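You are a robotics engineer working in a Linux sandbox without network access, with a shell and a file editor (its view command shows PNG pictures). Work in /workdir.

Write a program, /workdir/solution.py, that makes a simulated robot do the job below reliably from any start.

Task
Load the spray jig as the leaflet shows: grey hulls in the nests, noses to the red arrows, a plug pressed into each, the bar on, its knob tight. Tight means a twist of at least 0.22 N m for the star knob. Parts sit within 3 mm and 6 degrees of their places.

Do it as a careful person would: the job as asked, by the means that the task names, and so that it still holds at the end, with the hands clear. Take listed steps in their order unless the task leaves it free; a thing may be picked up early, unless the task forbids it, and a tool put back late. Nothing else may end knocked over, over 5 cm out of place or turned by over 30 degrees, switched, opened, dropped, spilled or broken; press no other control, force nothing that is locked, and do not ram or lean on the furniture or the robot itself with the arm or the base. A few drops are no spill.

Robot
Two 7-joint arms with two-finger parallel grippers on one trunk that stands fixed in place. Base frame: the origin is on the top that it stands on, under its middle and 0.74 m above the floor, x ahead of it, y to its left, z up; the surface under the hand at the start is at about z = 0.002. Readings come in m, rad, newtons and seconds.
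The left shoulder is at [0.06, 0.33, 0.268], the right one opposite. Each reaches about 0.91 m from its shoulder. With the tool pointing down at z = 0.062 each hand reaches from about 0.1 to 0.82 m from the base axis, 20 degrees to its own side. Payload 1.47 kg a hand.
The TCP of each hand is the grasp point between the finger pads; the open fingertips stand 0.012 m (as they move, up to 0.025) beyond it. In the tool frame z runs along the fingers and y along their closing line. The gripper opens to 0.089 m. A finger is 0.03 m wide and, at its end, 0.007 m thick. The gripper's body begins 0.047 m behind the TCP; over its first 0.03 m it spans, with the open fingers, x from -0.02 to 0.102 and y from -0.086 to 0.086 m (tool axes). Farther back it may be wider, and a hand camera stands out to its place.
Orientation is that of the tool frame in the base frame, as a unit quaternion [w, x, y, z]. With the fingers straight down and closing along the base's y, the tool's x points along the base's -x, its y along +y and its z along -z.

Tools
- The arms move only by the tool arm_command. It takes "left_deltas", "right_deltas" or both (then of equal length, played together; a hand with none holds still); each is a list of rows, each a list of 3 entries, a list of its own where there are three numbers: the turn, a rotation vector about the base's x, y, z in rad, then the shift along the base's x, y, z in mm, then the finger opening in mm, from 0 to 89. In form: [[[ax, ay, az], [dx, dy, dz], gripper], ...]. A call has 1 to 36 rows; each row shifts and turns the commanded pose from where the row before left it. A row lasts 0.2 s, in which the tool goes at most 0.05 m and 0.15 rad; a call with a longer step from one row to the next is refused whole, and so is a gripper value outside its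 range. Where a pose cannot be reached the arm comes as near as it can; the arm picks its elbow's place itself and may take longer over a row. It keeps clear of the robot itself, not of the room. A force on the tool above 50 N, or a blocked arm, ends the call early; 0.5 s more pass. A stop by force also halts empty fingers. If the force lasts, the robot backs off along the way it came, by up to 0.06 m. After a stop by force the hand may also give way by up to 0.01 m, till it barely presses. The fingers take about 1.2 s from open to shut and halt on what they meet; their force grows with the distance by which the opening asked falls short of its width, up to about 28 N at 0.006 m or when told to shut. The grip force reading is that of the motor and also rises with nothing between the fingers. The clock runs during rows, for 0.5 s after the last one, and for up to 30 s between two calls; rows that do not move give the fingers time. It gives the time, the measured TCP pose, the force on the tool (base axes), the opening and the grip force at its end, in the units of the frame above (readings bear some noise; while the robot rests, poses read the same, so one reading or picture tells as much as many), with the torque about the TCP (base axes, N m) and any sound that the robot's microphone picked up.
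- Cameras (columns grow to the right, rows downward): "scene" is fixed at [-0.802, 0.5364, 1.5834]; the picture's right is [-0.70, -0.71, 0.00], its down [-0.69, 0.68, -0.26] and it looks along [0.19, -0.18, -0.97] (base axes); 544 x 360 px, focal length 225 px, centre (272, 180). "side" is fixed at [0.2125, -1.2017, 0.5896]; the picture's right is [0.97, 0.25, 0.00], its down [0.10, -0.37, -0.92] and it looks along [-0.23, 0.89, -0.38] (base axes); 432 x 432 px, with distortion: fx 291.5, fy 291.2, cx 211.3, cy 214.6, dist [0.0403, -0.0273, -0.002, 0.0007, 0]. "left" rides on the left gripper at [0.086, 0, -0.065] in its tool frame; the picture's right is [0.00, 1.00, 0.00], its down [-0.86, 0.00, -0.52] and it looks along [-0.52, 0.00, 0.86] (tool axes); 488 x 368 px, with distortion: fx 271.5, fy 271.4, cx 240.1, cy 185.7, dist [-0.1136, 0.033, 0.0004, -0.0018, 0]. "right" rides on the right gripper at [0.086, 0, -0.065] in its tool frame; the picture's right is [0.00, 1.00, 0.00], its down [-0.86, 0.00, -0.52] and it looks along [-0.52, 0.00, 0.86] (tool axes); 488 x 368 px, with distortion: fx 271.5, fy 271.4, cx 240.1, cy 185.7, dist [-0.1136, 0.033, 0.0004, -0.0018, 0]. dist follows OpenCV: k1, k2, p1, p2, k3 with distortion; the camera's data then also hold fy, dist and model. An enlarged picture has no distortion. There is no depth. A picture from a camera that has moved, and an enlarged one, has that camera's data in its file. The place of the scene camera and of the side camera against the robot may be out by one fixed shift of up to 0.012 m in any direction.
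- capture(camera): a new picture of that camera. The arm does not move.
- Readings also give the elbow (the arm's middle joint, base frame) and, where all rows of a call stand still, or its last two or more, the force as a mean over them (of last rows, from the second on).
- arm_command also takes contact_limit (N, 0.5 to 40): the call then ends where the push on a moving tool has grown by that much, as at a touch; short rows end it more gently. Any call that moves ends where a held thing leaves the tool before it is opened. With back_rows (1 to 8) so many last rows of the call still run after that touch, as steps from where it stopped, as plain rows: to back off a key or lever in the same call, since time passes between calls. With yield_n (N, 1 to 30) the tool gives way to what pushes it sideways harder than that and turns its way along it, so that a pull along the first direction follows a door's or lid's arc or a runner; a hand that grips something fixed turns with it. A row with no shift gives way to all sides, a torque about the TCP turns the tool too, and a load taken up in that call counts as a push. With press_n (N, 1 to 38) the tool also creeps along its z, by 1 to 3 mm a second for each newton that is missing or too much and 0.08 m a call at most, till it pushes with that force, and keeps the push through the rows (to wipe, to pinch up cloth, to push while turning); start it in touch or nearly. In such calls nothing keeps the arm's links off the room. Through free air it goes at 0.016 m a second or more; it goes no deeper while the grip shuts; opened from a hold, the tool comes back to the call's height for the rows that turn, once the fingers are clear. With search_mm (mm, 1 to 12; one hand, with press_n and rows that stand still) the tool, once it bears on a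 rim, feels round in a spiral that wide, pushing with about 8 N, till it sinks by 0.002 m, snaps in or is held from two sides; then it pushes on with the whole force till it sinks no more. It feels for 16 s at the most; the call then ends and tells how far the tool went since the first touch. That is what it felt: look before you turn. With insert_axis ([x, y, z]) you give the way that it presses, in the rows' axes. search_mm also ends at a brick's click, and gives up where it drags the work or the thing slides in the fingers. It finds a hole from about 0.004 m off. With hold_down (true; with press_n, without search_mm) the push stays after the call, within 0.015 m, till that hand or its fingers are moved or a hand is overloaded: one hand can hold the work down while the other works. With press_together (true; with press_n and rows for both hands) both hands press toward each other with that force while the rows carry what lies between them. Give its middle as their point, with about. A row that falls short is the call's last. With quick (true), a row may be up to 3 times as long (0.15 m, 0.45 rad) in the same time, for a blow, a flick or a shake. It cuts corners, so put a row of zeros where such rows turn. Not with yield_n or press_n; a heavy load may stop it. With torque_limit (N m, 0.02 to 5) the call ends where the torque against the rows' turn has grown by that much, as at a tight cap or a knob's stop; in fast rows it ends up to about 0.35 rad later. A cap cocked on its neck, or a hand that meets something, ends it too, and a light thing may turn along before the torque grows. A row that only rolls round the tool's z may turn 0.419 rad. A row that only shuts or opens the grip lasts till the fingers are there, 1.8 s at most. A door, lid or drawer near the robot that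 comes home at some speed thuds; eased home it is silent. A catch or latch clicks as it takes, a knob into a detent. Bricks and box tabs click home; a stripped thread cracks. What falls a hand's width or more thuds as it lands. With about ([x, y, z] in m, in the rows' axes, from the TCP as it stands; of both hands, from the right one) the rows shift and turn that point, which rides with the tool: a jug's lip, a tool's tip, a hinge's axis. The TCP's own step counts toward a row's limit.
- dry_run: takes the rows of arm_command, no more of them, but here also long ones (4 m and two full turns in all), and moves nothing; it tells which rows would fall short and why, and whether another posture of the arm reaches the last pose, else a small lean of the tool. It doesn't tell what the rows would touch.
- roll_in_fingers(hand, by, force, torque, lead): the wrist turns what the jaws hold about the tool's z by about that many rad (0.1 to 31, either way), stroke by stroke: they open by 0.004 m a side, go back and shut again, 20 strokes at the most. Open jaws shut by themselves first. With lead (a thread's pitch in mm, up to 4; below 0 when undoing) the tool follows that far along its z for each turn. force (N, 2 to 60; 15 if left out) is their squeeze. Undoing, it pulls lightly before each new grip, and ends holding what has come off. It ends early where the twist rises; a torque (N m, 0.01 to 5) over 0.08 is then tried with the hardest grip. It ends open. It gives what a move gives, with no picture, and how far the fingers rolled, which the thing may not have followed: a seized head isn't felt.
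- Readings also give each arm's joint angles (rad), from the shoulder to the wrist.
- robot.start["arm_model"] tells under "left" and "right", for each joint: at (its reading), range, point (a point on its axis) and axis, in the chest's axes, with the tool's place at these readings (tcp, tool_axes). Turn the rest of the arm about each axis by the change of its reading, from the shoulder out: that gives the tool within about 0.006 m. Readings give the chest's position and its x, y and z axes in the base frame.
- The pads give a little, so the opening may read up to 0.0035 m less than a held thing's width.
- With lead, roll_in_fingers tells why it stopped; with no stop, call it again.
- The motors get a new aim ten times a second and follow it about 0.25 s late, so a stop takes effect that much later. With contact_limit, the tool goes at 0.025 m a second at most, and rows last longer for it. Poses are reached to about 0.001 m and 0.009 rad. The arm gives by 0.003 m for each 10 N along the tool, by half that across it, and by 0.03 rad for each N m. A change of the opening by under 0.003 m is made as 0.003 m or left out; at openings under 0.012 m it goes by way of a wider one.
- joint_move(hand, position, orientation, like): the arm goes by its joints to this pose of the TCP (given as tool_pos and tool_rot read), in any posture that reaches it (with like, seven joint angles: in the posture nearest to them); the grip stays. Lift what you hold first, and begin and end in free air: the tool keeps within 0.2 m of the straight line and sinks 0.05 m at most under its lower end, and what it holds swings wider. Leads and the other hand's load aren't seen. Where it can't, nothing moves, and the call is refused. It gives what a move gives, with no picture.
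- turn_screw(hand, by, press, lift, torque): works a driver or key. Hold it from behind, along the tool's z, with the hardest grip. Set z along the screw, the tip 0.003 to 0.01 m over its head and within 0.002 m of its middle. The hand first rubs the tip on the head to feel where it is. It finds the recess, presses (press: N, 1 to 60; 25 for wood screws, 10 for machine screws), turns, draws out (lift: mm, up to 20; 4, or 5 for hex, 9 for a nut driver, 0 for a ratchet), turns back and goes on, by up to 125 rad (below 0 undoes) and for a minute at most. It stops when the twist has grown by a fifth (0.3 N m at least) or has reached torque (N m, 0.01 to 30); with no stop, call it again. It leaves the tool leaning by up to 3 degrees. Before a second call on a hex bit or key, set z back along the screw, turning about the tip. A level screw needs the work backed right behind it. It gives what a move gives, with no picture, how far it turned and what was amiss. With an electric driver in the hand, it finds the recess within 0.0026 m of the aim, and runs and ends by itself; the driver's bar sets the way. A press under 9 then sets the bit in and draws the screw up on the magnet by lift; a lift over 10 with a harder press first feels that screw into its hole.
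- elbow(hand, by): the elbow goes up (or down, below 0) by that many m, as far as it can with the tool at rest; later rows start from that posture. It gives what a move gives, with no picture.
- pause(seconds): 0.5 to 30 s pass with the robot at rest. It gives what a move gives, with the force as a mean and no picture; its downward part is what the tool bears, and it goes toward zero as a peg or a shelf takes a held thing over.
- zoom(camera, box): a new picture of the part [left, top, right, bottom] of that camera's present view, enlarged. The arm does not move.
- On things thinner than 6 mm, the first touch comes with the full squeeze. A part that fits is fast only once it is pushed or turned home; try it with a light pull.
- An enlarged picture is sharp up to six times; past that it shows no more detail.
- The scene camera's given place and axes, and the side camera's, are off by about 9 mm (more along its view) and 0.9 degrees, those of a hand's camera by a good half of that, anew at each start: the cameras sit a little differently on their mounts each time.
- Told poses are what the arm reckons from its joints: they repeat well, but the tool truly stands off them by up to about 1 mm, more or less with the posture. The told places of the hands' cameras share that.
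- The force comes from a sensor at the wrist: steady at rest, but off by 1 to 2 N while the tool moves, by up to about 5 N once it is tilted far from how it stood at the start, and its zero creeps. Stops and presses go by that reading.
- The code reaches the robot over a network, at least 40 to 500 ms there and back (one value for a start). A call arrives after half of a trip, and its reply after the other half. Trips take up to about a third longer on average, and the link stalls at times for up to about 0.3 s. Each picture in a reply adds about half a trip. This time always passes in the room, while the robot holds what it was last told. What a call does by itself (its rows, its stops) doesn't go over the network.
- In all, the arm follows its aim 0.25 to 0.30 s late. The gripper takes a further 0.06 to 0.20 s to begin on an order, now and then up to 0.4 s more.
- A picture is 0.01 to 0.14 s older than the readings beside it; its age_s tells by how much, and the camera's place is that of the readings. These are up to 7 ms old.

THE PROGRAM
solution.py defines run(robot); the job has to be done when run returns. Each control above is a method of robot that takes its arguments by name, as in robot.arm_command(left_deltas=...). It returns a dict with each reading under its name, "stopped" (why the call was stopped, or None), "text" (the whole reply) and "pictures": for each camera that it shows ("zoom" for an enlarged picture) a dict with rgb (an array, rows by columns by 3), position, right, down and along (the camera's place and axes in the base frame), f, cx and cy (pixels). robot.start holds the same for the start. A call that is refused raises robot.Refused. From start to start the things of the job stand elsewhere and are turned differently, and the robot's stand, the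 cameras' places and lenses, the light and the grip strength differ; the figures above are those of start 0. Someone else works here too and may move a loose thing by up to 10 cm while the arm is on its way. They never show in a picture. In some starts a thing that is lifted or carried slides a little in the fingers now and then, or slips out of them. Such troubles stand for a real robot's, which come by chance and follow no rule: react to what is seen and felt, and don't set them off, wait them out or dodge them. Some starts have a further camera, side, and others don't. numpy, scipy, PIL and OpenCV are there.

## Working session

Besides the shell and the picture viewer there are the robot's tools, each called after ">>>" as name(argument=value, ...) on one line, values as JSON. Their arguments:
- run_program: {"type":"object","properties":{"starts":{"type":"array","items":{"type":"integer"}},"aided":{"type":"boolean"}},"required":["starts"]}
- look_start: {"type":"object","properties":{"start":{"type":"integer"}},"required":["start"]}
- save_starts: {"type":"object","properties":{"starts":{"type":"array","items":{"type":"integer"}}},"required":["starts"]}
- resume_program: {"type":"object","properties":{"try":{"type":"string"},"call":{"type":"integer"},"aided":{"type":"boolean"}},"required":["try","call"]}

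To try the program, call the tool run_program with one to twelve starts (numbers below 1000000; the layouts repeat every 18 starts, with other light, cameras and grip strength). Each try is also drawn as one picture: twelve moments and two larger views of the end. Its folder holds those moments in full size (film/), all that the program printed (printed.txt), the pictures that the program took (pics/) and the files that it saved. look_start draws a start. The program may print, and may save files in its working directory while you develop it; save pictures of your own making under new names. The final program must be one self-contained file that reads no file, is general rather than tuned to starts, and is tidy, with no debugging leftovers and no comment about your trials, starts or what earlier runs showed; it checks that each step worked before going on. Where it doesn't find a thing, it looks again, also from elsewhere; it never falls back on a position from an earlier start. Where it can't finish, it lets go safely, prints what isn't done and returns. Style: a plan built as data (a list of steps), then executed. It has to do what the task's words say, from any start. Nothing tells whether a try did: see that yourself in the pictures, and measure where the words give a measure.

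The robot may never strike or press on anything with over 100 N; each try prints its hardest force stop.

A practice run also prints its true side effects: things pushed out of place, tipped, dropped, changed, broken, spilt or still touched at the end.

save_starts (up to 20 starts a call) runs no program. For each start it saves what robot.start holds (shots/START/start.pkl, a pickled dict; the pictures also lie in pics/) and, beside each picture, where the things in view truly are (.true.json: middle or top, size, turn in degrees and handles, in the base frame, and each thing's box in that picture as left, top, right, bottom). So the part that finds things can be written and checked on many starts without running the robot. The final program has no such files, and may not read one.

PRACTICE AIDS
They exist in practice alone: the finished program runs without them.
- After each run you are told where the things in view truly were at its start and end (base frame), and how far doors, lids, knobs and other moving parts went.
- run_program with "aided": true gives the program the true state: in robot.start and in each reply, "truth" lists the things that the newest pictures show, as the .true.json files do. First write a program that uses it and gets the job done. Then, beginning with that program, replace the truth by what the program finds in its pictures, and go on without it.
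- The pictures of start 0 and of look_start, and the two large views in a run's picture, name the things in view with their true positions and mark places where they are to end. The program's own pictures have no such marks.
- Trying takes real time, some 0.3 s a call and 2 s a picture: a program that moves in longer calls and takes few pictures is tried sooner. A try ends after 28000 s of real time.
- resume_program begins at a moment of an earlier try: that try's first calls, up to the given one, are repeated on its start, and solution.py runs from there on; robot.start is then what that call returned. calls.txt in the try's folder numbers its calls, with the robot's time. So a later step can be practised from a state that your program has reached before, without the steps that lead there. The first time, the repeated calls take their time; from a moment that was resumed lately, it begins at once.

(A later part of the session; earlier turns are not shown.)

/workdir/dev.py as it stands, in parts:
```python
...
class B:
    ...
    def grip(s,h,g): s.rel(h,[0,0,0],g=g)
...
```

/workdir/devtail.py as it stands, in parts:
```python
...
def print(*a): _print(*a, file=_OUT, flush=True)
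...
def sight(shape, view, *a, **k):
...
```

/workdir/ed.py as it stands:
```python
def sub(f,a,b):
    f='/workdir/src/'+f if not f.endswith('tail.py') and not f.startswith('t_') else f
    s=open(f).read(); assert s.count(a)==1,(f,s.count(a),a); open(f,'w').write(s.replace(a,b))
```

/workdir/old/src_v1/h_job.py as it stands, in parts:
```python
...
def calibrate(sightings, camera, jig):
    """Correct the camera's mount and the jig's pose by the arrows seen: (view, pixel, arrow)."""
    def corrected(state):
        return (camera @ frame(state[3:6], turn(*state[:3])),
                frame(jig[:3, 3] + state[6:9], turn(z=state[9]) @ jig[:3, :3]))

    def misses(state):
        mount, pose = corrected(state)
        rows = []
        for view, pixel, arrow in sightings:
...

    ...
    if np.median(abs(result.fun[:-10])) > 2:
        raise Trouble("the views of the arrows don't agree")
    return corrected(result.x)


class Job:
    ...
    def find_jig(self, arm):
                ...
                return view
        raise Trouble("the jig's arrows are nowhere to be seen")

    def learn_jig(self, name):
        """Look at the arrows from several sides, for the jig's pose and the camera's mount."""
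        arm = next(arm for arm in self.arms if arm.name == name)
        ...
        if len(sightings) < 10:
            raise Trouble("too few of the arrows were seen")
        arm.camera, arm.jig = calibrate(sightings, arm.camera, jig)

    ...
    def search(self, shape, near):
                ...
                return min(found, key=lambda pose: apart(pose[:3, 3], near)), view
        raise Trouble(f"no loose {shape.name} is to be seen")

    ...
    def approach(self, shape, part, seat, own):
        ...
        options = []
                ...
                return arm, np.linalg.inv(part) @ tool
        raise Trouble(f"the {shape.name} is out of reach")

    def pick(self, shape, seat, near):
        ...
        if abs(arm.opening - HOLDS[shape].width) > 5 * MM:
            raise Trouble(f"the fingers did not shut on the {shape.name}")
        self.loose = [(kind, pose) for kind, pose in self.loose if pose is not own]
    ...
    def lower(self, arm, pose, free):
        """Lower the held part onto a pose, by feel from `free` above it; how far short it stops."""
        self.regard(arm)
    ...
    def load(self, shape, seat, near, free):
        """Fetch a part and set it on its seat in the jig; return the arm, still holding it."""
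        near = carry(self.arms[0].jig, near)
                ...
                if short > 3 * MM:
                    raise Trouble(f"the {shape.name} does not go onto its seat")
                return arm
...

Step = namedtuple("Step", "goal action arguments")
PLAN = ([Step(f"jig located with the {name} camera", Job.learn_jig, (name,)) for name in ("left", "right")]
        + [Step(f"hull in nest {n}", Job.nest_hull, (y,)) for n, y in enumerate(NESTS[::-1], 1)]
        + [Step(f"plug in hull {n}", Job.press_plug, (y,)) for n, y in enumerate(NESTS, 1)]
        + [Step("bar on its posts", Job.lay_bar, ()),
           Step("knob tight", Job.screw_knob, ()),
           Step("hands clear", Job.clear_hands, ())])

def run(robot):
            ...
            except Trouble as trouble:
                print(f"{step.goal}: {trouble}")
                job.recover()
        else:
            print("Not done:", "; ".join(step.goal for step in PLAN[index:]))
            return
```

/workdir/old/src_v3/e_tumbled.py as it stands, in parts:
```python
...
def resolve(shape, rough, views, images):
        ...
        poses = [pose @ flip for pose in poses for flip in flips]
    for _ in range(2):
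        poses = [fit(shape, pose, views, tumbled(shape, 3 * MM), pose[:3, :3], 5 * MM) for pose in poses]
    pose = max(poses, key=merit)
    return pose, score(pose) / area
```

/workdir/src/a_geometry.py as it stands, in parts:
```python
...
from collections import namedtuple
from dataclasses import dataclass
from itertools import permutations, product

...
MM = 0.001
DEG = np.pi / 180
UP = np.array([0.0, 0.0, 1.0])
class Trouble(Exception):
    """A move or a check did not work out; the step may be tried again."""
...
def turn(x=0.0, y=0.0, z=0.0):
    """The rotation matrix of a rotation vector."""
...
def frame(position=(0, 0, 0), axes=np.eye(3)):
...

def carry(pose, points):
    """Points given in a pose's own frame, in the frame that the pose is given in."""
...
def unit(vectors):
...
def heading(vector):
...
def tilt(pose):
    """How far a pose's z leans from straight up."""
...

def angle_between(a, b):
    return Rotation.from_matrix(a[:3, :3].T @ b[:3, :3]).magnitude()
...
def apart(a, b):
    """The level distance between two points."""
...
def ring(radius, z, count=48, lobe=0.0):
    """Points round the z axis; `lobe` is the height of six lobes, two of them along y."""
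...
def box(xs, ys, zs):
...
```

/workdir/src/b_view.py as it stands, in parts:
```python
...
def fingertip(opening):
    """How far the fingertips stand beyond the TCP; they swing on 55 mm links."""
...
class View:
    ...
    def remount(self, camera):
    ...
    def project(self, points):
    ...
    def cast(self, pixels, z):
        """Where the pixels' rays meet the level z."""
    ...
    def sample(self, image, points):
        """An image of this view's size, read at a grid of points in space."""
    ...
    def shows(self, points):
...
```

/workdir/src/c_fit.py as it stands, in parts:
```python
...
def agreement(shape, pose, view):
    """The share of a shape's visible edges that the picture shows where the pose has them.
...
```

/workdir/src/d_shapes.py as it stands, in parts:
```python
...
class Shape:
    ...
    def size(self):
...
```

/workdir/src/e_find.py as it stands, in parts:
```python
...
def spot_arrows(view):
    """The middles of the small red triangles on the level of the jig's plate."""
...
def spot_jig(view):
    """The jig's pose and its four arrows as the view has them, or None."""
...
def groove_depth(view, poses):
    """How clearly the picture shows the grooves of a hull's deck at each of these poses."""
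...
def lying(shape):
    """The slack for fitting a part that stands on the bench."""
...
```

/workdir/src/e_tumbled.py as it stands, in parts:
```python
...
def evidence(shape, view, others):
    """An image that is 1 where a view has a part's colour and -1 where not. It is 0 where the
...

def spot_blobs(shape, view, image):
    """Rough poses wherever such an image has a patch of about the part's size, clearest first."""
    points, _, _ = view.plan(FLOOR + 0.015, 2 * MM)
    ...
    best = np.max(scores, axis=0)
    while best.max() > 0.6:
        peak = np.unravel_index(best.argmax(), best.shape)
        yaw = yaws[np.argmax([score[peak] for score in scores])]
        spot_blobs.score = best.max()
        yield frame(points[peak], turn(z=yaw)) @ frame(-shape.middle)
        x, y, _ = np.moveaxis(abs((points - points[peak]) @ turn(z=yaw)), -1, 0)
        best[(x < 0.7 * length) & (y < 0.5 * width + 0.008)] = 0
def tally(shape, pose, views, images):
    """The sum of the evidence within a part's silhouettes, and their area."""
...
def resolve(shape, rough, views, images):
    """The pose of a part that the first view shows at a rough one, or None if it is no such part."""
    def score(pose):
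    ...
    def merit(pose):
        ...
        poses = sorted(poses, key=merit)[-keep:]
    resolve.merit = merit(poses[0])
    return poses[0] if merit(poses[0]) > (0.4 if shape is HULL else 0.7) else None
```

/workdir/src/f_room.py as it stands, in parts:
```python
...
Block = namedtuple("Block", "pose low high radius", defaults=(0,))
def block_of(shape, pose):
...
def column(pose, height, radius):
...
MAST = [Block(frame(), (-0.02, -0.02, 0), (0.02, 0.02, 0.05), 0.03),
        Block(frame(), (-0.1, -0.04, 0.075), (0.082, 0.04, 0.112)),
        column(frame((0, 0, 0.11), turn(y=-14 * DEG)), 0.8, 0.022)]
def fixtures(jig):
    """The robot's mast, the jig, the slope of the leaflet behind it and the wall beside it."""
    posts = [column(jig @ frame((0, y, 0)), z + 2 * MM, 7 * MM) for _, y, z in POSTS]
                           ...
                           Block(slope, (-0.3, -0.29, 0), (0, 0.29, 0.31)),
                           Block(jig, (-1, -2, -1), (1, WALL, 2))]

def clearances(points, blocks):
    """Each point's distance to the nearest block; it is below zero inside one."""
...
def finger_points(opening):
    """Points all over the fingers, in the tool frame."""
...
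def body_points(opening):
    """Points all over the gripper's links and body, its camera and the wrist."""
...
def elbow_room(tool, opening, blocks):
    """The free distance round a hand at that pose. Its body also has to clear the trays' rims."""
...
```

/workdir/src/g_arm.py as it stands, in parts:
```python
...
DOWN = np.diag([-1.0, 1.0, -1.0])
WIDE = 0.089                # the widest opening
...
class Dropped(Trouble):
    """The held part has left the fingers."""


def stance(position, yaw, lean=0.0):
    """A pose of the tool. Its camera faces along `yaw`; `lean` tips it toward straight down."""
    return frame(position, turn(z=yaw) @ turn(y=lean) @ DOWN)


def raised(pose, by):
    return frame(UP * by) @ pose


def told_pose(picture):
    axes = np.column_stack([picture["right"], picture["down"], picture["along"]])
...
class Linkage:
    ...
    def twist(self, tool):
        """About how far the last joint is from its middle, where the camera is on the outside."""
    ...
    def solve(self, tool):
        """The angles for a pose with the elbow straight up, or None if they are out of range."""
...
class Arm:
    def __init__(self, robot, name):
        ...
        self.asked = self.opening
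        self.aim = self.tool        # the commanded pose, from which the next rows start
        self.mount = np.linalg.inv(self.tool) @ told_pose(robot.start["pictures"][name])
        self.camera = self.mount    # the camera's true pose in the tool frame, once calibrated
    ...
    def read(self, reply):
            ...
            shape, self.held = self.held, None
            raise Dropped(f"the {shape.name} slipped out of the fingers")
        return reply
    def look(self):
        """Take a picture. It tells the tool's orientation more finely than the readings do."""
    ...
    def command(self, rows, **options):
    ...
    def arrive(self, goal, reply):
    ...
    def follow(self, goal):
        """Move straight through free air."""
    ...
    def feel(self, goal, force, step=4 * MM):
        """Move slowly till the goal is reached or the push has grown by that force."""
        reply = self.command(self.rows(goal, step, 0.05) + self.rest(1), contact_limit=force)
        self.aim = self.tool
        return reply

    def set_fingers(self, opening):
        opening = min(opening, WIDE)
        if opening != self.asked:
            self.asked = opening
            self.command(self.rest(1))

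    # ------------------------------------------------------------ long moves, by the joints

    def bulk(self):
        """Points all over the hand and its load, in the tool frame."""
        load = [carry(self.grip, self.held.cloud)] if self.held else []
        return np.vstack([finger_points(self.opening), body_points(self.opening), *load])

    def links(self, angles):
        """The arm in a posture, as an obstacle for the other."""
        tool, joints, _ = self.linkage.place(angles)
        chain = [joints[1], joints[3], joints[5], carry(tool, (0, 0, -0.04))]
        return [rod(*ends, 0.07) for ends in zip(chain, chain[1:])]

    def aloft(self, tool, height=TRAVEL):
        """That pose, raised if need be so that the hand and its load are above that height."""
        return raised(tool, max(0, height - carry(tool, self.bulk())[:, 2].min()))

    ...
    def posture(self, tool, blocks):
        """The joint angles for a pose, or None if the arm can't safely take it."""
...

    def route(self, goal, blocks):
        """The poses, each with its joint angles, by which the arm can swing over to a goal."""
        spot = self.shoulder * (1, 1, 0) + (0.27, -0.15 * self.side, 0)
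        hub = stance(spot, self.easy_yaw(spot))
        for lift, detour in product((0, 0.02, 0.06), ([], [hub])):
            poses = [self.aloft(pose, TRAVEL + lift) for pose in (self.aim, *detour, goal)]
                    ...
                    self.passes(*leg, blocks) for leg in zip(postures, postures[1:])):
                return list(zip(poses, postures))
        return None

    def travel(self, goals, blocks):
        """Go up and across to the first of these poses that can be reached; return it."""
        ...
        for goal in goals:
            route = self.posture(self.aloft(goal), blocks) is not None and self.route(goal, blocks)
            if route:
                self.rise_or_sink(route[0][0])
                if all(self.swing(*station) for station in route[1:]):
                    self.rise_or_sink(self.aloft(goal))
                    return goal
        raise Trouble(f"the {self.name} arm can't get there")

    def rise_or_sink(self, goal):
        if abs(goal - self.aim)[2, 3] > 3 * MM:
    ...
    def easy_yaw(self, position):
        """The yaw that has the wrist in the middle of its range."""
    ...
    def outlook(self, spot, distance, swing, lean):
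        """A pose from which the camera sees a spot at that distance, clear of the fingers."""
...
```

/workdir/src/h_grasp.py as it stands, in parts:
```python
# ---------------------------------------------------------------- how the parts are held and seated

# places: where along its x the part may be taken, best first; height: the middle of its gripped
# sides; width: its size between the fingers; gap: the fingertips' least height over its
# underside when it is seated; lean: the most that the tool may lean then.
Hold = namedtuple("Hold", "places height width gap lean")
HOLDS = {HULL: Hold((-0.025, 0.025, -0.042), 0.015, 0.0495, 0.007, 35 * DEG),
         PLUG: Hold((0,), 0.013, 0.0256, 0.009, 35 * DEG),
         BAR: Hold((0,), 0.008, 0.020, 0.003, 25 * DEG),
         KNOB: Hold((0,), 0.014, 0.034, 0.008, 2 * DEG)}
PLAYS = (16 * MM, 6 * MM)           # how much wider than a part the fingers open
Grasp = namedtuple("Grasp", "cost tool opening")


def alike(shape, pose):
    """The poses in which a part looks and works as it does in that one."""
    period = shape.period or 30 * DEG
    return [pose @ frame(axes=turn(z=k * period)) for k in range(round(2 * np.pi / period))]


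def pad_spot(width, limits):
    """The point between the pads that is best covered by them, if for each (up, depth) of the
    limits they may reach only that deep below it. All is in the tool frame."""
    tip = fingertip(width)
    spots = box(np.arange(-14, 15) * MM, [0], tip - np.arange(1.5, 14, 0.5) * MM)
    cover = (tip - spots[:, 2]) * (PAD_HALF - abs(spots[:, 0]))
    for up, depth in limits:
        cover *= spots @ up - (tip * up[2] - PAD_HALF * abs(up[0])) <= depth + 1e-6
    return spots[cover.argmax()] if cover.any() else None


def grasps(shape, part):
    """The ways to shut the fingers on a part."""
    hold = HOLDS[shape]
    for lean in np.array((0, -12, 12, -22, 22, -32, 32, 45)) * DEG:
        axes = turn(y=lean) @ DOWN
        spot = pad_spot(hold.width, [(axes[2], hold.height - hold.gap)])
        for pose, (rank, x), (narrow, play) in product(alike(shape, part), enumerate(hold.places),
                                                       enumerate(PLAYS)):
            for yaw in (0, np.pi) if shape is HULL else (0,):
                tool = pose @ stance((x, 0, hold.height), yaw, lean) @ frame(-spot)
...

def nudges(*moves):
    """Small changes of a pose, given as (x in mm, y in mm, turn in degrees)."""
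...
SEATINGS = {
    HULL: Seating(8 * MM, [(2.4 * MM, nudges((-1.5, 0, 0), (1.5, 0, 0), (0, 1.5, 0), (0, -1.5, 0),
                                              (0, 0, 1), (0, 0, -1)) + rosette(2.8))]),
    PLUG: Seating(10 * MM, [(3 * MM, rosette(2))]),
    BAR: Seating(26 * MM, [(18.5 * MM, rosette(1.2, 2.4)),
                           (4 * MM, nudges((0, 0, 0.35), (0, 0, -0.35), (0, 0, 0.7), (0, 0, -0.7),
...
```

```bash
cd /workdir && cp -r src old/src_v4 && python3 - <<'E'
from ed import sub
sub('a_geometry.py','''def angle_between(a, b):''','''def upright(pose):
    return pose[2, 2] > 1 - 1e-9


def angle_between(a, b):''')
sub('a_geometry.py','''def carry(pose, points):''','''def raised(pose, by, way=UP):
    return frame(way * by) @ pose


def carry(pose, points):''')

# ---- tumbled
sub('e_tumbled.py','''    """Rough poses wherever such an image has a patch of about the part's size, clearest first."""''',
 '''    """(clearness, rough pose) wherever such an image has a patch of about the part's size."""''')
sub('e_tumbled.py','''    while best.max() > 0.6:
        peak = np.unravel_index(best.argmax(), best.shape)
        yaw = yaws[np.argmax([score[peak] for score in scores])]
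        spot_blobs.score = best.max()
        yield frame(points[peak], turn(z=yaw)) @ frame(-shape.middle)
''','''    while best.max() > 0.9:
        peak = np.unravel_index(best.argmax(), best.shape)
        yaw = yaws[np.argmax([score[peak] for score in scores])]
        pose = frame(points[peak], turn(z=yaw)) @ frame(-shape.middle)
        if shape is not HULL or is_crisp(view, view.cover(pose, shape.solids)):
            yield best.max(), pose
''')
sub('e_tumbled.py','''def spot_blobs(shape, view, image):''','''def is_crisp(view, mask):
    """Tells a grey thing from a soft shadow."""
    fine, coarse = (cv2.GaussianBlur(view.channels["light"], (0, 0), blur) for blur in (1, 3))
    return mask.any() and np.median((abs(fine - coarse) / (coarse + 10))[mask > 0]) > 0.015


def spot_blobs(shape, view, image):''')
sub('e_tumbled.py','''    resolve.merit = merit(poses[0])
    return poses[0] if merit(poses[0]) > (0.4 if shape is HULL else 0.7) else None''',
'''    best = poses[0]
    if tilt(best) < 15 * DEG:
        level = frame(carry(best, shape.middle), turn(z=heading(best[:3, 0]))) @ frame(-shape.middle)
        level = fit(shape, level, views, lying(shape))
        best = level if merit(level) > merit(best) - 0.05 else best
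    return best if merit(best) > (0.4 if shape is HULL else 0.7) else None''')

# ---- room
sub('f_room.py','''    """The robot's mast, the jig, the slope of the leaflet behind it and the wall beside it."""''',
'''    """The robot's mast, the jig, the slope of the leaflet behind it and what flanks the bench."""''')
sub('f_room.py','''                           Block(jig, (-1, -2, -1), (1, WALL, 2))]''','''                           Block(jig, (-1, -2, -1), (1, WALL, 2)),
                           Block(jig, (-1, BOXES, -1), (1, 2, 0.08))]''')
open('src/f_room.py','a').write('''

def bare_spots(shape, spots, views):
    """(clutter, pose) for a part laid over each of these spots, in several directions. The clutter
    is how much the colour varies there in the newest view that shows all of it."""
    length, width, _ = shape.size / 2 + (0.025, 0.02, 0)
    patch = box(np.linspace(-length, length, int(length / 0.004)), np.linspace(-width, width, 11), [0])
    poses = [frame(spot, turn(z=yaw * DEG)) for spot in spots for yaw in range(0, 180, 30)]
    for view in reversed(views):
        if poses:
            points = np.array([carry(pose, patch) for pose in poses])
            shown = view.sample(view.free, points).min(axis=1) > 0.99
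            colours = view.sample(view.rgb, points)
            clutter = colours.std(axis=1).max(axis=1) / (colours.mean(axis=(1, 2)) + 30)
            yield from compress(zip(clutter, poses), shown)
            poses = list(compress(poses, ~shown))
''')
sub('a_geometry.py','from itertools import permutations, product','from itertools import compress, permutations, product')

# ---- arm
sub('g_arm.py','''def raised(pose, by):
    return frame(UP * by) @ pose


''','')
sub('g_arm.py','''    """The held part has left the fingers."""
''','''    """The held part has left the fingers."""

    def __init__(self, shape):
        super().__init__(f"the {shape.name} slipped out of the fingers")
        self.shape = shape
''')
sub('g_arm.py','''            raise Dropped(f"the {shape.name} slipped out of the fingers")''','''            self.aim = self.tool
            raise Dropped(shape)''')
sub('g_arm.py','''        """Move slowly till the goal is reached or the push has grown by that force."""
        reply = self.command(self.rows(goal, step, 0.05) + self.rest(1), contact_limit=force)
        self.aim = self.tool
        return reply
''','''        """Move slowly till the goal is reached or the push has grown by that force."""
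        reply = self.command(self.rows(goal, step, 0.05) + self.rest(1), contact_limit=force)
        if not reply["stopped"]:
            self.arrive(goal, reply)

    def sink(self, goal):
        """Go down among things, none of which should be in the way."""
        self.feel(goal, 5, 5 * MM)
        if np.linalg.norm((self.tool - goal)[:3, 3]) > 3 * MM:
            raise Trouble(f"the {self.name} hand met something on its way down")

    def rise(self):
        self.rise_or_fall(self.aloft(self.aim))

    def push(self, force):
        """Press along the fingers, with no push to the sides, and ease off; the sound it made."""
        replies = [self.command(self.rest(count), press_n=newtons, yield_n=1)
                   for count, newtons in ((10, force), (4, 1))]
        self.aim = self.tool
        return " ".join(reply.get("heard") or "" for reply in replies)

    def roll(self, by, **options):
        """Screw with the fingers; True if the thing was so tight that it did not turn."""
        reply = self.read(self.robot.roll_in_fingers(hand=self.name, by=by, force=15, **options))
        self.asked, self.aim = self.opening, self.tool
        return "twist" in (reply["stopped"] or "") and abs(reply["fingers rolled"]) < 0.3
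''')
sub('g_arm.py','''    def route(self, goal, blocks):
        """The poses, each with its joint angles, by which the arm can swing over to a goal."""''',
'''    def routes(self, goal, blocks):
        """The ways to swing over to a goal, each a list of poses with their joint angles."""''')
sub('g_arm.py','product((0, 0.02, 0.06), ([], [hub]))','product((0, 0.02, 0.06, 0.12), ([], [hub]))')
sub('g_arm.py','''                return list(zip(poses, postures))
        return None
''','''                yield list(zip(poses, postures))
''')
sub('g_arm.py','''            route = self.posture(self.aloft(goal), blocks) is not None and self.route(goal, blocks)
            if route:
                self.rise_or_sink(route[0][0])
                if all(self.swing(*station) for station in route[1:]):
                    self.rise_or_sink(self.aloft(goal))
                    return goal
''','''            if self.posture(self.aloft(goal), blocks) is None:
                continue
            for route in self.routes(goal, blocks):
                self.rise_or_fall(route[0][0])
                if all(self.swing(*station) for station in route[1:]):
                    self.rise_or_fall(self.aloft(goal))
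                    return goal
''')
sub('g_arm.py','def rise_or_sink(','def rise_or_fall(')

s=open('src/h_grasp.py').read()
tail=s[s.index('def nudges('):]
open('src/h_grasp.py','w').write('''# ---------------------------------------------------------------- how the parts are held and seated

# places: where along its x the part may be taken, best first; height: the middle of its gripped
# sides; width: its size between the fingers; gap: the fingertips' least height over its
# underside when it is seated; lean: the most that the tool may lean then; tips: the slant from
# which it falls back upright.
Hold = namedtuple("Hold", "places height width gap lean tips")
HOLDS = {HULL: Hold((-0.025, 0.025, -0.042), 0.015, 0.0495, 0.007, 35 * DEG, 72 * DEG),
         PLUG: Hold((0,), 0.013, 0.0256, 0.009, 35 * DEG, 22 * DEG),
         BAR: Hold((0,), 0.008, 0.020, 0.003, 25 * DEG, 48 * DEG),
         KNOB: Hold((0,), 0.014, 0.034, 0.008, 2 * DEG, 22 * DEG)}
LEANS = np.array((0, -12, 12, -22, 22, -32, 32, 45, 55, 65)) * DEG
PLAYS = (16 * MM, 6 * MM)           # how much wider than a part the fingers open to take it
LOOSE = 11 * MM                     # and to let it go
REGRASP = 4                         # the cost of setting a part down to take it anew
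Grasp = namedtuple("Grasp", "cost tool width opening back")     # back: the way the hand comes from


def alike(shape, pose):
    """The poses in which a part looks and works as it does in that one."""
    period = shape.period or 30 * DEG
    first = 0 if shape.period or upright(pose) else np.arctan2(pose[2, 1], pose[2, 0])
    return [pose @ frame(axes=turn(z=first + k * period)) for k in range(round(2 * np.pi / period))]


def pinches(shape, part):
    """The lines on which the fingers can shut on a part: (cost, middle, direction, width)."""
    hold, thick = HOLDS[shape], shape.size[2]
    sides = [(1, hold.height, hold.width)] + [(2, thick / 2, thick)] * (shape in (HULL, BAR))
    for pose, (axis, height, width), (rank, x) in product(alike(shape, part), sides, enumerate(hold.places)):
        slope = abs(pose[2, axis])
        if slope < 0.7:
            for sign in (1, -1) if shape in (HULL, BAR) else (1,):
                yield 0.7 * rank + 3 * slope, carry(pose, (x, 0, height)), sign * pose[:3, axis], width


def pad_spot(width, up, depth):
    """The point between the pads that they cover best, if the fingers may reach only that deep
    below it. It and `up` are in the tool frame."""
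    tip = fingertip(width)
    spots = box(np.arange(-14, 15) * MM, [0], tip - np.arange(1.5, 14, 0.5) * MM)
    lowest = tip * up[2] - PAD_HALF * abs(up[0]) - (width / 2 + 0.012) * abs(up[1])
    cover = (tip - spots[:, 2]) * (PAD_HALF - abs(spots[:, 0])) * (spots @ up - lowest <= depth + 1e-6)
    return spots[cover.argmax()] if cover.any() else None


def grasps(shape, part):
    """The ways to shut the fingers on a part, however it lies."""
    hold, floor = HOLDS[shape], carry(part, shape.points)[:, 2].min()
    for (cost, middle, across, width), lean in product(pinches(shape, part), LEANS):
        back = unit(UP - across * across[2])
        axes = np.column_stack([np.cross(back, across), across, -back]) @ turn(y=lean)
        deepest = hold.height - hold.gap if upright(part) else middle[2] - floor - 2 * MM
        for shallow, depth in enumerate([deepest] if upright(part) else [deepest, deepest - 6 * MM]):
            spot = pad_spot(width, axes[2], depth)
            if spot is None:
                continue
            tool = frame(middle, axes) @ frame(-spot)
            if clearances(carry(tool, body_points(width)), [block_of(shape, part)]).min() < 4 * MM:
                continue
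            later = 0 if upright(part) else min(
                (cost for cost, _ in landings(shape, np.linalg.inv(tool) @ part, width)), default=None)
            for narrow, play in enumerate(PLAYS * (later is not None)):
                yield Grasp(cost + 2 * abs(lean) + shallow + later + narrow, tool, width, width + play, back)


def centred(shape, grip):
    """A grip after the fingers have shut, which centre the part and square it to the pads."""
    across = grip[:3, 1 + np.argmax(abs(grip[1, 1:3]))]
    axes = turn(*np.cross(across, (0, np.sign(across[1]), 0))) @ grip[:3, :3]
    return frame(carry(grip, shape.middle) * (1, 0, 1), axes) @ frame(-shape.middle)


def landings(shape, grip, width):
    """The ways to set a part down over the origin, each (cost, the tool's pose). At best it ends
    upright; else a round part on its side, from where the next grasp can right it."""
    tips, step = HOLDS[shape].tips, 7.5 * DEG
    rests = [(1, 0, tips), (1 if shape is BAR else 3, np.pi, tips)]
    rests += [(2, np.pi / 2, 18 * DEG)] * (shape in (PLUG, KNOB))
    clouds = carry(grip, shape.points), finger_points(width + LOOSE), body_points(width + LOOSE)
    level = np.arctan2(grip[0, 2], -grip[2, 2]) % step
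    for lean, side in product(level + step * np.arange(-5, 9), np.array((0, -35, 35, -45, 45)) * DEG):
        axes = cv2.Rodrigues(np.array([side, 0, 0]))[0] @ cv2.Rodrigues(np.array([0, lean, 0]))[0] @ DOWN
        part, fingers, body = ((cloud @ axes[2]).min() for cloud in clouds)
        floor = min(part, fingers)
        slant = np.arccos(np.clip(axes[2] @ grip[:3, 2], -1, 1))
        for regrasps, rest, tolerance in rests:
            miss = abs(slant - rest) / tolerance
            if miss < 1 and part - floor < 8 * MM and body - floor > 18 * MM:
                x, y, _ = axes @ carry(grip, shape.middle)
                cost = REGRASP * regrasps + 3 * miss + 0.3 * abs(lean) + abs(side) + 100 * (part - floor)
                yield cost, frame((-x, -y, -floor), axes)


'''+tail)
E
cat > src/i_job.py <<'E'
# ---------------------------------------------------------------- the job

ATTEMPTS = 16               # at each step; setting a part down to take it anew is one


def calibrate(sightings, camera, jig):
    """Correct the camera's mount and the jig's pose by the arrows seen: (view, pixel, arrow)."""
    def corrected(state):
        return (camera @ frame(state[3:6], turn(*state[:3])),
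                frame(jig[:3, 3] + state[6:9], turn(z=state[9]) @ jig[:3, :3]))

    def misses(state):
        mount, pose = corrected(state)
        rows = []
        for view, pixel, arrow in sightings:
            view.remount(mount)
            place = carry(pose, arrow)
            rows.append((view.cast(pixel, place[2])[0] - place)[:2] / (0.3 * MM))
        return np.r_[np.ravel(rows), state / ([0.015] * 3 + [0.008] * 3 + [1, 1, 1 * MM, 1])]

    result = least_squares(misses, np.zeros(10), loss="soft_l1", x_scale=0.01)
    if np.median(abs(result.fun[:-10])) > 2:
        raise Trouble("the views of the arrows don't agree")
    return corrected(result.x)


def cheapest(options):
    """Tuples in the order of their first entries, which are costs."""
    return sorted(options, key=lambda option: option[0])


class Job:
    def __init__(self, robot):
        self.robot = robot
        self.arms = left, right = Arm(robot, "left"), Arm(robot, "right")
        left.other, right.other = right, left
        self.arm = None         # the one at work; the other is parked
        self.jig = CRAMPED
        self.views = []         # all views over the bench, oldest first
        self.loose = []         # (shape, pose) of the parts that lie about
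        self.seated = []        # (shape, pose in the jig's frame) of those in their places
        self.shaken = set()     # the shapes of which a part may have tumbled
        self.troubles = 0       # how often the present step has failed
        self.last = None        # where its part was last known to be
        self.failed = []        # (arm, the tool's pose) of the grasps that have not worked in it

    # ------------------------------------------------------------ arms and views

    def blocks(self, but=None):
        parts = self.loose + [(shape, self.jig @ pose) for shape, pose in self.seated]
        bases = [column(frame(arm.shoulder * (1, 1, 0)), 0.34, 0.06) for arm in self.arms]
        return fixtures(self.jig) + bases + [block_of(*part) for part in parts if part[1] is not but]

    def parking(self, arm):
        spot = np.array([0.35, self.jig[1, 3] + 0.43 * arm.side, 0.25])
        return stance(spot, arm.easy_yaw(spot))

    def park(self, arm):
        if apart(arm.tool[:3, 3], self.parking(arm)[:3, 3]) > 0.02:
            arm.travel([self.parking(arm)], self.blocks())

    def use(self, arm):
        if arm is not self.arm:
            self.park(arm.other)
        self.arm = arm
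        return arm

    def look_at(self, arm, spot, distance, angles):
        """Take a picture of a spot from the first (swing, lean) that the arm can reach."""
        poses = [arm.outlook(spot, distance, swing * DEG, lean * DEG) for swing, lean in angles]
        self.use(arm).travel(poses, self.blocks())
        self.views.append(arm.look())
        return self.views[-1]

    def overlook(self, arm, spot, distance):
        """Look down on a spot; from another side each time the step has failed twice more."""
        swings = np.roll((0, 60, -60), self.troubles // 2)
        return self.look_at(arm, spot, distance, [(s, lean) for lean in (23, 5, -15) for s in swings])

    # ------------------------------------------------------------ the jig

    def find_jig(self, arm):
        known = [other.jig[:3, 3] for other in self.arms if other.jig is not None]
        for spot in known + list(box((0.3, 0.2, 0.4), (0.05, -0.15, 0.25), [0])):
            with suppress(Trouble):
                view = self.overlook(arm, spot, 0.38)
                if spot_jig(view):
                    return view
        raise Trouble("the jig's arrows are nowhere to be seen")

    def learn_jig(self, name):
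        """Look at the arrows from several sides, for the jig's pose and the camera's mount."""
        arm = next(arm for arm in self.arms if arm.name == name)
        views = [self.find_jig(arm)]
        self.jig = jig = spot_jig(views[0])[0]
        for y, swing, lean, distance in ((0.08, -90, 15, 0.24), (0, 0, 0, 0.2), (-0.08, 90, 15, 0.24)):
            angles = [(swing, lean), (0.6 * swing, lean), (0.6 * swing, -10)]
            views.append(self.look_at(arm, carry(jig, (0.053, y * arm.side, PLATE)), distance, angles))
        sightings = []
        for view in views:
            for seen in spot_arrows(view):
                gaps = np.linalg.norm(carry(jig, ARROWS) - seen, axis=1)
                if gaps.min() < 0.025:
                    sightings.append((view, view.project(seen), ARROWS[gaps.argmin()]))
        if len(sightings) < 10:
            raise Trouble("too few of the arrows were seen")
        arm.camera, arm.jig = calibrate(sightings, arm.camera, jig)
        self.jig = arm.jig
        plate = views[0].sample(views[0].rgb, carry(arm.jig, box((-0.03, 0, 0.03), NESTS, [PLATE]))[None])
        arm.gains = arm.gains * CREAM / np.median(plate[0], axis=0)

    # ------------------------------------------------------------ finding parts

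    def is_loose(self, shape, pose, view):
        """False for what is in its place already, off the bench, or a picture on the leaflet."""
        middle = carry(pose, shape.middle)
        x, y, _ = carry(np.linalg.inv(self.jig), middle)
        if x < LEAFLET - (0.015 if abs(y) < 0.29 else 0.12) or middle[0] < -0.05 or not WALL < y < BOXES:
            return False
        if clearances(middle[None], MAST)[0] < 0.012:
            return False
        seats = [carry(self.jig @ seat, shape.middle) for other, seat in self.seated if other is shape]
        return all(apart(view.cast(view.project(middle), seat[2])[0], seat) > 0.015 for seat in seats)

    def survey(self, view):
        """Bring the list of loose parts up to date with those that a view shows upright."""
        self.loose = [part for part in self.loose if not view.shows(part[1][:3, 3])[0]]
        for shape in SPOTTERS:
            found = [pose for pose in sight(shape, view) if self.is_loose(shape, pose, view)]
            self.loose += [(shape, pose) for pose in found]

    def lookouts(self, hints):
        """(arm, view) over each hinted spot and then over all the bench, but for what has been seen."""
        grid = carry(self.jig, box((-0.1, 0.04, 0.18, 0.3), np.linspace(-0.49, 0.49, 8), [0]))
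        views = []
        for spot in hints + sorted(grid, key=lambda spot: apart(spot, hints[0])):
            if np.any([view.shows(spot + ring(0.08, 0, 8)) for view in views], axis=0).all():
                continue
            for arm in sorted(self.arms, key=lambda arm: apart(arm.shoulder, spot) - 0.1 * (arm is self.arm)):
                try:
                    views.append(self.overlook(arm, spot, 0.34))
                except Trouble:
                    continue
                yield arm, views[-1]
                break

    def traces(self, shape, view):
        """Where a view has a part's colour, leaving out the things that are known to have it too."""
        others = [(self.jig @ seat, shape.solids) for other, seat in self.seated if other is shape]
        others += [(pose, [box(*zip(np.subtract(low, radius), np.add(high, radius)))])
                   for pose, low, high, radius in MAST]
        if shape is PLUG:
            others += [(self.jig @ frame(arrow), [ring(0.012, 0, 8)]) for arrow in ARROWS]
        return evidence(shape, view, others)

    def examine(self, arm, shape, view, near, examined):
        """Look from two more sides at what may be parts in a view; the pose of the first that is."""
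        blobs = [(2 * apart(rough[:3, 3], near) - clearness, rough)
                 for clearness, rough in spot_blobs(shape, view, self.traces(shape, view))
                 if self.is_loose(shape, rough, view)]
        for _, rough in cheapest(blobs)[:3]:
            spot, views = carry(rough, shape.middle), [view]
            if any(apart(spot, other) < 0.025 for other in examined):
                continue
            examined.append(spot)
            for side in (1, -1):
                angles = [(side * swing, lean) for lean in (-30, -15, 5) for swing in (50, 30, 75, 0)]
                with suppress(Trouble):
                    views.append(self.look_at(arm, spot, 0.2, angles))
            pose = resolve(shape, rough, views, [self.traces(shape, view) for view in views])
            if pose is not None and len(views) > 1 and self.is_loose(shape, pose, view):
                self.loose = [(kind, other) for kind, other in self.loose if kind is not shape
                              or apart(carry(other, shape.middle), spot) > 0.5 * shape.size[1] + 0.008]
                self.loose.append((shape, pose))
                return [pose]
        return []

    def search(self, shape, near):
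        """Look about, likeliest places first, for loose parts of a shape."""
        hints = [self.last] * (self.last is not None) + [near]
        hints += [pose[:3, 3] for kind, pose in self.loose if kind is shape]
        examined = []
        for arm, view in self.lookouts(hints):
            self.survey(view)
            if shape in self.shaken or self.troubles > 1:
                found = self.examine(arm, shape, view, hints[0], examined)
            else:
                found = [pose for kind, pose in self.loose if kind is shape and view.shows(pose[:3, 3])[0]]
            if found:
                return found
        self.shaken.add(shape)
        raise Trouble(f"no loose {shape.name} is to be seen")

    # ------------------------------------------------------------ picking up

    def placings(self, arm, shape, grip, pose):
        """The poses of the tool that bring a part so gripped to a pose, handiest first."""
        blocks, opening = self.blocks(), HOLDS[shape].width + LOOSE
        tools = [pose @ np.linalg.inv(grip) for pose in alike(shape, pose)]
        for tool in sorted(tools, key=lambda tool: abs(arm.linkage.twist(tool))):
            if elbow_room(tool, opening, blocks) > 1 * MM and arm.posture(tool, blocks) is not None:
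                yield tool

    def can_seat(self, arm, shape, grip, seat):
        return (tilt(grip) > np.pi - HOLDS[shape].lean
                and any(True for _ in self.placings(arm, shape, grip, self.jig @ seat)))

    def effort(self, arm, tool):
        """The cost of an arm's taking a pose for a grasp."""
        fails = sum(arm is other and np.linalg.norm((tool - pose)[:3, 3]) < 0.02
                    and angle_between(tool, pose) < 15 * DEG for other, pose in self.failed)
        return ((arm.linkage.twist(tool) / 2.2) ** 4 + 4 * apart(arm.shoulder, tool[:3, 3])
                + 0.3 * (arm is not self.arm) + 3 * fails)

    def choose(self, shape, parts, seat):
        """The handiest (arm, part, grasp), counting what it takes to seat the part after it."""
        options = [(grasp.cost + self.effort(arm, grasp.tool), arm, part, grasp)
                   for part in parts for grasp in grasps(shape, part) for arm in self.arms]
        parked = {arm: arm.links(arm.linkage.solve(self.parking(arm))) for arm in self.arms}
        least, best = np.inf, None
        for cost, arm, part, grasp in cheapest(options):
            if cost >= least:
                break
            blocks = self.blocks(but=part) + parked[arm.other]
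            way = [raised(grasp.tool, by, grasp.back) for by in (0, 0.035, 0.075)]
            room = min(elbow_room(tool, grasp.opening, blocks) for tool in way)
            cost += max(0, 4 * MM - room) / MM
            if cost < least and room > -2 * MM and all(arm.posture(tool, blocks) is not None for tool in way):
                if upright(part) and not self.can_seat(arm, shape, np.linalg.inv(grasp.tool) @ part, seat):
                    cost += REGRASP
                if cost < least and any(arm.routes(way[1], blocks)):
                    least, best = cost, (arm, part, grasp)
        if best is None:
            raise Trouble(f"the {shape.name} is out of reach")
        return best

    def track(self, shape, part, views):
        """Refine a part's pose with a further view, which has to show it where it was."""
        view = views[-1]
        if not upright(part):
            hits, area = tally(shape, part, [view], [self.traces(shape, view)])
            if hits < 0.1 * area:
                raise Trouble(f"the {shape.name} is not where it was seen")
            return part
        if len(views) == 1:
            part = fit(shape, part, views, lying(shape), reach=6 * MM)
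        moved = fit(shape, part, [view], lying(shape))
        if agreement(shape, moved, view) < 0.6 or apart(moved[:3, 3], part[:3, 3]) > 5 * MM:
            raise Trouble(f"the {shape.name} is not where it was seen")
        return fit(shape, part, views, lying(shape))

    def pick(self, shape, seat, near):
        """Find a part and take it, looking at it anew each time the hand has come nearer.
        Return the arm, and whether the part stood upright."""
        arm, seen, grasp = self.choose(shape, self.search(shape, near), seat)
        held_at = np.linalg.inv(seen) @ grasp.tool
        self.last = carry(seen, shape.middle) * (1, 1, 0)
        self.failed.append((arm, grasp.tool))
        self.use(arm).set_fingers(grasp.opening)
        arm.travel([raised(grasp.tool, 0.035, grasp.back)], self.blocks())
        views = [arm.look()]
        part = self.track(shape, seen, views)
        for by in (25 * MM, 0):
            arm.sink(raised(part @ held_at, by, grasp.back))
            views.append(arm.look())
            part = self.track(shape, part, views)
        arm.set_fingers(0)
        if abs(arm.opening - grasp.width) > 5 * MM:
            raise Trouble(f"the fingers did not shut on the {shape.name}")
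        self.loose = [other for other in self.loose if other[1] is not seen]
        arm.held, arm.grip = shape, centred(shape, np.linalg.inv(arm.tool) @ part)
        arm.rise()
        self.failed.pop()
        self.regard(arm)
        return arm, upright(part)

    def regard(self, arm):
        """Look at the held part, and take note if it has slid in the fingers."""
        shape, view = arm.held, arm.look()
        was = arm.tool @ arm.grip
        slack = (1 * MM, 0.5 * MM, 5 * MM, 0.005, 0.05, 0.01 * bool(shape.period))
        now = fit(shape, was, [view], slack, turn(z=heading(arm.tool[:3, 1]) + np.pi / 2))
        before, after = (agreement(shape, pose, view) for pose in (was, now))
        moved = np.linalg.norm(carry(now, shape.points) - carry(was, shape.points), axis=1).max()
        if moved > 1.2 * MM and after > before + 0.15:
            arm.grip = np.linalg.inv(arm.tool) @ now

    # ------------------------------------------------------------ putting down

    def release(self, arm, back=0.0):
        """Open the fingers, draw them back that far along themselves, and rise."""
        arm.held = None
        arm.set_fingers(arm.opening + LOOSE)
        self.last = arm.tool[:3, 3] * (1, 1, 0)
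        if back:
            arm.feel(arm.aim @ frame((0, 0, -back)), 8)
        arm.rise()

    def touch_down(self, arm, pose, free):
        """Lower the held part onto a pose, by feel from `free` above it; how far short it stops."""
        arm.sink(raised(pose, free) @ np.linalg.inv(arm.grip))
        arm.feel(raised(pose, -5 * MM) @ np.linalg.inv(arm.grip), 4, 2 * MM)
        self.regard(arm)
        return (arm.tool @ arm.grip - pose)[2, 3]

    def insert(self, arm, seat):
        """Set the held part on its seat, feeling for the way in wherever it catches."""
        shape, seating = arm.held, SEATINGS[arm.held]
        pose = arm.travel(self.placings(arm, shape, arm.grip, arm.jig @ seat), self.blocks()) @ arm.grip
        self.regard(arm)
        short = self.touch_down(arm, pose, seating.free)
        for depth, moves in seating.stages:
            tries = iter([pose @ move for move in moves])
            while short > depth:
                pose = next(tries, None)
                if pose is None:
                    raise Trouble(f"the {shape.name} does not go onto its seat")
                arm.follow(raised(arm.aim, 2 * MM))
                short = self.touch_down(arm, pose, short + 2 * MM)
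        if short < -3 * MM:
            raise Trouble(f"the {shape.name} has missed its seat")

    def put_aside(self, arm):
        """Set the held part down on a bare spot, as well as its grip allows, to take it anew."""
        shape, blocks = arm.held, self.blocks()
        grid = carry(self.jig, box(np.arange(-0.14, 0.26, 0.02), np.arange(-0.48, 0.49, 0.02), [FLOOR]))
        grid = [spot for spot in grid if abs(apart(spot, arm.shoulder) - 0.38) < 0.14]
        spots = cheapest((10 * clutter + 5 * abs(apart(pose[:3, 3], arm.shoulder) - 0.36), pose)
                         for clutter, pose in bare_spots(shape, grid, self.views))
        margin = (shape.cloud - shape.middle) + UP * shape.middle[2]
        spots = [spot for spot in spots[:600] if clearances(carry(spot[1], margin), blocks).min() > 0.02]
        options = cheapest((cost + more, spot @ frame(axes=turn(z=yaw)) @ tool)
                           for cost, tool in cheapest(landings(shape, arm.grip, arm.opening))[:12]
                           for more, spot in spots for yaw in (0, np.pi))
        tools = (tool for _, tool in options
                 if abs(arm.linkage.twist(tool)) < 2.2 and arm.posture(tool, blocks) is not None
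                 and elbow_room(tool, arm.opening + LOOSE, blocks + arm.other.links(arm.other.angles)) > 1 * MM)
        self.set_down(arm, arm.travel(tools, blocks))

    def set_down(self, arm, tool):
        """Lower the held part till it touches, which should be at that pose of the tool; let go."""
        self.shaken.add(arm.held)
        arm.feel(raised(tool, -10 * MM), 4)
        self.release(arm, back=0.04)

    def load(self, shape, seat, near):
        """Fetch a part and set it on its seat in the jig; return the arm, still holding it."""
        arm, stood = self.pick(shape, seat, carry(self.jig, near))
        if not (stood and self.can_seat(arm, shape, arm.grip, seat)):
            raise Trouble(f"the {shape.name} has to be set down and taken anew")
        self.insert(arm, seat)
        return arm

    def prod(self, arm, spot, force=0):
        """Touch a spot from above with the shut fingertips, and press on it if a force is given.
        Return how far above it they end, and the sound."""
        arm.set_fingers(0)
        spot = spot + UP * fingertip(0)
        tool = arm.travel([stance(spot, arm.easy_yaw(spot) + swing) for swing in (0, 1, -1)], self.blocks())
        arm.sink(raised(tool, 9 * MM))
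        arm.feel(raised(tool, -6 * MM), 3.5, 2 * MM)
        sound = arm.push(force) if force else ""
        height = (arm.tool - tool)[2, 3]
        arm.rise()
        return height, sound

    # ------------------------------------------------------------ the steps

    def nest_hull(self, y):
        seat = frame((0, y, PLATE))
        arm = self.load(HULL, seat, (-0.05, np.sign(y) * 0.35, 0))
        self.release(arm)
        view = arm.look()
        pose = fit(HULL, arm.jig @ seat, [view], (5 * MM, 5 * MM, 0, 0, 0, 0.1))
        ahead, astern = groove_depth(view, [pose, pose @ frame(axes=turn(z=np.pi))])
        if (agreement(HULL, pose, view) < 0.6 or ahead < astern
                or apart(pose[:3, 3], carry(arm.jig, seat[:3, 3])) > 2.2 * MM):
            self.shaken.add(HULL)
            raise Trouble("the hull does not sit in its nest")
        self.seated.append((HULL, np.linalg.inv(arm.jig) @ pose))

    def press_plug(self, y):
        hull = min((pose for shape, pose in self.seated if shape is HULL), key=lambda pose: abs(pose[1, 3] - y))
        seat = frame((hull[0, 3], y, 0.0242))
        arm = self.load(PLUG, raised(seat, 1.4 * MM), (0.05, np.sign(y) * 0.35, 0))
        self.release(arm)
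        try:
            for force in (22, 32):
                height, sound = self.prod(arm, carry(arm.jig @ seat, UP * PLUG.size[2]), force)
                if "snap" in sound:
                    break
            else:
                if abs(height) > 1.5 * MM:
                    raise Trouble("the plug has not gone home")
        except Trouble:
            self.shaken.add(PLUG)
            raise
        self.seated.append((PLUG, seat))

    def lay_bar(self):
        seat = frame((0, 0, 0.043), turn(z=np.pi / 2))
        arm = self.load(BAR, seat, (-0.13, 0, 0))
        self.release(arm)
        view = arm.look()
        pose = fit(BAR, arm.jig @ seat, [view], (5 * MM, 5 * MM, 0, 0, 0, 0.1))
        if agreement(BAR, pose, view) < 0.4 or apart(pose[:3, 3], arm.jig[:3, 3]) > 3 * MM:
            self.shaken.add(BAR)
            raise Trouble("the bar does not sit on its posts")
        self.seated.append((BAR, seat))

    def screw_knob(self):
        seat = frame((0, 0, 0.055))
        arm = self.load(KNOB, raised(seat, 7 * MM), (0.15, 0, 0))
        arm.held, self.last = None, self.jig[:3, 3]
        self.shaken.add(KNOB)
        tight = any(arm.roll(25, lead=1.25, torque=0.32) for _ in range(6))
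        spot, opening = arm.tool[:3, 3], arm.opening
        arm.rise()
        height, _ = self.prod(arm, carry(arm.jig @ seat, UP * KNOB.size[2]))
        if tight and abs(height) < 2 * MM:
            self.seated.append((KNOB, seat))
            return
        if height > -2 * MM:
            arm.set_fingers(opening)
            arm.sink(arm.travel([stance(spot, arm.easy_yaw(spot))], self.blocks()))
            for _ in range(2):
                arm.roll(-22, lead=-1.25)
        raise Trouble("the knob has not run down its thread and come tight")

    def clear_hands(self):
        for arm in self.arms:
            self.park(arm)

    # ------------------------------------------------------------ carrying out the plan

    def make_ready(self):
        """Get the working hand empty and up above the things on the bench."""
        arm = self.arm
        if arm and arm.held:
            arm.rise()
            self.put_aside(arm)
        elif arm and arm.asked < WIDE / 2 < arm.opening + WIDE / 2 - arm.asked - 5 * MM:
            self.release(arm)
        elif arm:
            arm.rise()

    def achieve(self, step):
        """Try a step till it has worked; False if it does not."""
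        self.last, self.failed = None, []
        for self.troubles in range(ATTEMPTS):
            try:
                self.make_ready()
                step.action(self, *step.arguments)
                return True
            except (Trouble, self.robot.Refused) as trouble:
                print(f"{step.goal}: {trouble}")
                if isinstance(trouble, Dropped):
                    self.shaken.add(trouble.shape)
                    self.last = self.arm.tool[:3, 3] * (1, 1, 0)
        return False

    def give_up(self):
        """Let go safely and take the hands away."""
        with suppress(Trouble, self.robot.Refused):
            self.make_ready()
        with suppress(Trouble, self.robot.Refused):
            if self.arm and self.arm.held:
                self.set_down(self.arm, raised(self.arm.aim, -carry(self.arm.aim, self.arm.bulk())[:, 2].min()))
            self.clear_hands()


Step = namedtuple("Step", "goal action arguments")
PLAN = ([Step(f"jig located with the {name} camera", Job.learn_jig, (name,)) for name in ("right", "left")]
        + [Step(f"hull in nest {n + 1}", Job.nest_hull, (NESTS[n],)) for n in (1, 0, 2, 3)]
        + [Step(f"plug in hull {n + 1}", Job.press_plug, (NESTS[n],)) for n in (2, 3, 1, 0)]
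        + [Step("bar on its posts", Job.lay_bar, ()),
           Step("knob tight", Job.screw_knob, ()),
           Step("hands clear", Job.clear_hands, ())])


def run(robot):
    job = Job(robot)
    for index, step in enumerate(PLAN):
        if not job.achieve(step):
            job.give_up()
            print("Not done:", "; ".join(step.goal for step in PLAN[index:]))
            return
        print("Done:", step.goal)
E
python3 - <<'E'
import sys; sys.path.insert(0,'/workdir')
from ed import sub
sub('i_job.py','arm.asked < WIDE / 2 < arm.opening + WIDE / 2 - arm.asked - 5 * MM','arm.opening > arm.asked + 5 * MM')
sub('a_geometry.py','from dataclasses','from contextlib import suppress\nfrom dataclasses')
sub('i_job.py','''            for _ in range(2):
                arm.roll(-22, lead=-1.25)
''','''            for _ in range(2):
                arm.roll(-22, lead=-1.25)
            self.release(arm)
''')
E
grep -h "nest_hull hull" runs/028*/dev.txt | sed -E 's/.*moved (\[[^]]*\]) agree (\[[^]]*\]).*(err.*)/\1 \2 \3/' | tr -s ' ' | paste - - - | head -20
```

```text
[ 0.1 -0.4 0. ] [0.98] err [ 0.8 -0.1 -0.2]	[-0.3 0.2 0. ] [1.0] err [ 1.3 -0.5 -0.2]	[0.9 1.4 0. ] [0.98] err [ 0.6 0.8 -0.3]
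[-0.3 0.5 0. ] [0.96] err [-0.8 0. -0.3]	[-0.9 -0.5 0. ] [0.99] err [-0.6 0.1 -0.1]	[-0.2 -0.2 -0. ] [0.99] err [-0. -0.7 -0.1]
[ 0.8 -0.1 0. ] [0.98] err [ 0.6 -0.3 -0.4]	[0.4 0. 0. ] [0.98] err [-0.9 -0.2 -0.4]	[ 0.5 -0.6 0. ] [0.99] err [ 0. -0.7 -0.1]
[0.8 0.4 0. ] [0.98] err [ 0.3 0.4 -0.1]	[ 0.1 -0.2 0. ] [0.93] err [-0.1 -1.5 -0.4]	[-0.4 0.9 0. ] [0.97] err [ 0. -0.4 -0.4]
[ 0.2 -0.4 0. ] [0.99] err [-0.4 -0.5 -0.5]	[-0. -0.3 0. ] [0.98] err [-0.5 -0.3 -0.5]	[-0.1 0.7 0. ] [1.0] err [-0.6 0.5 0. ]
[ 0.2 -0.1 0. ] [0.95] err [-0.3 -0.3 0. ]	[ 0.9 -0.5 0. ] [0.99] err [ 0.9 -0.4 -0.2]	[0.4 0.5 0. ] [0.99] err [ 0.1 0.4 -0.2]
[1. 0.3 0. ] [0.98] err [ 0.8 0.3 -0. ]	[0.2 0.2 0. ] [0.94] err [-1. 0.2 -0. ]	[1. 0.2 0. ] [0.99] err [-0.1 -0.2 -0.8]
[-0.1 0.3 0. ] [0.99] err [ 0.1 -0.1 -0.8]	[ 0.2 -0.9 0. ] [0.96] err [-0.3 -0.6 -0.1]	[0.4 0.5 0. ] [0.98] err [ 0.1 -0.2 -0.1]
[ 0.8 -0.2 0. ] [0.99] err [ 0.8 0.8 -0.4]	[ 1. -0.3 0. ] [0.99] err [ 1.1 0.7 -0.4]	[0.6 0.2 0. ] [0.99] err [ 0.4 0.3 -0.1]
[ 0.3 -0. -0. ] [0.92] err [-0.8 0.1 -0.1]	[-0.1 -0.5 0. ] [0.99] err [ 0.5 -0.3 -0.5]	[1.2 0.1 0. ] [1.0] err [ 0.8 0.3 -0.5]
[0.2 0.5 0. ] [1.0] err [ 0.7 -0.6 -0.2]	[-0.2 0. 0. ] [0.98] err [-0.9 -0.1 -0.2]	[ 0.5 -0.1 0. ] [0.99] err [ 0.3 -0.5 -0.2]
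[0.3 0. 0. ] [0.98] err [ 0.2 0.7 -0.2]	[ 0.2 -0.3 0. ] [0.97] err [ 0.9 -0.2 -0.3]	[0.1 0.5 0. ] [0.92] err [ 0. 0.6 -0.3]
[ 0.4 -0.7 0. ] [0.99] err [-0.1 -1.1 0.2]	[ 0.5 -0.5 0. ] [0.98] err [-0.1 -0.9 0.2]	[1.4 0.8 0. ] [0.99] err [1.1 0.2 0.1]
[ 0.8 -0.1 0. ] [0.98] err [-0. 0.3 -0.6]	[0.8 0.2 0. ] [0.98] err [-0.2 -0.5 -0.6]	[-0.5 0.2 0. ] [0.99] err [ 0.3 1.2 -0.9]
[ 0.3 -0.2 0. ] [0.99] err [ 0.3 -0.2 -0.9]	[0. 0. 0.] [0.99] err [-0.3 0.1 -0.4]	[1.2 0.2 0. ] [1.0] err [-0.1 0.3 -0.4]
[0.2 0.5 0. ] [0.91] err [-0.4 0.3 -0.5]	[ 0.5 -0.2 0. ] [1.0] err [ 0.1 -0.4 -0.5]	
```

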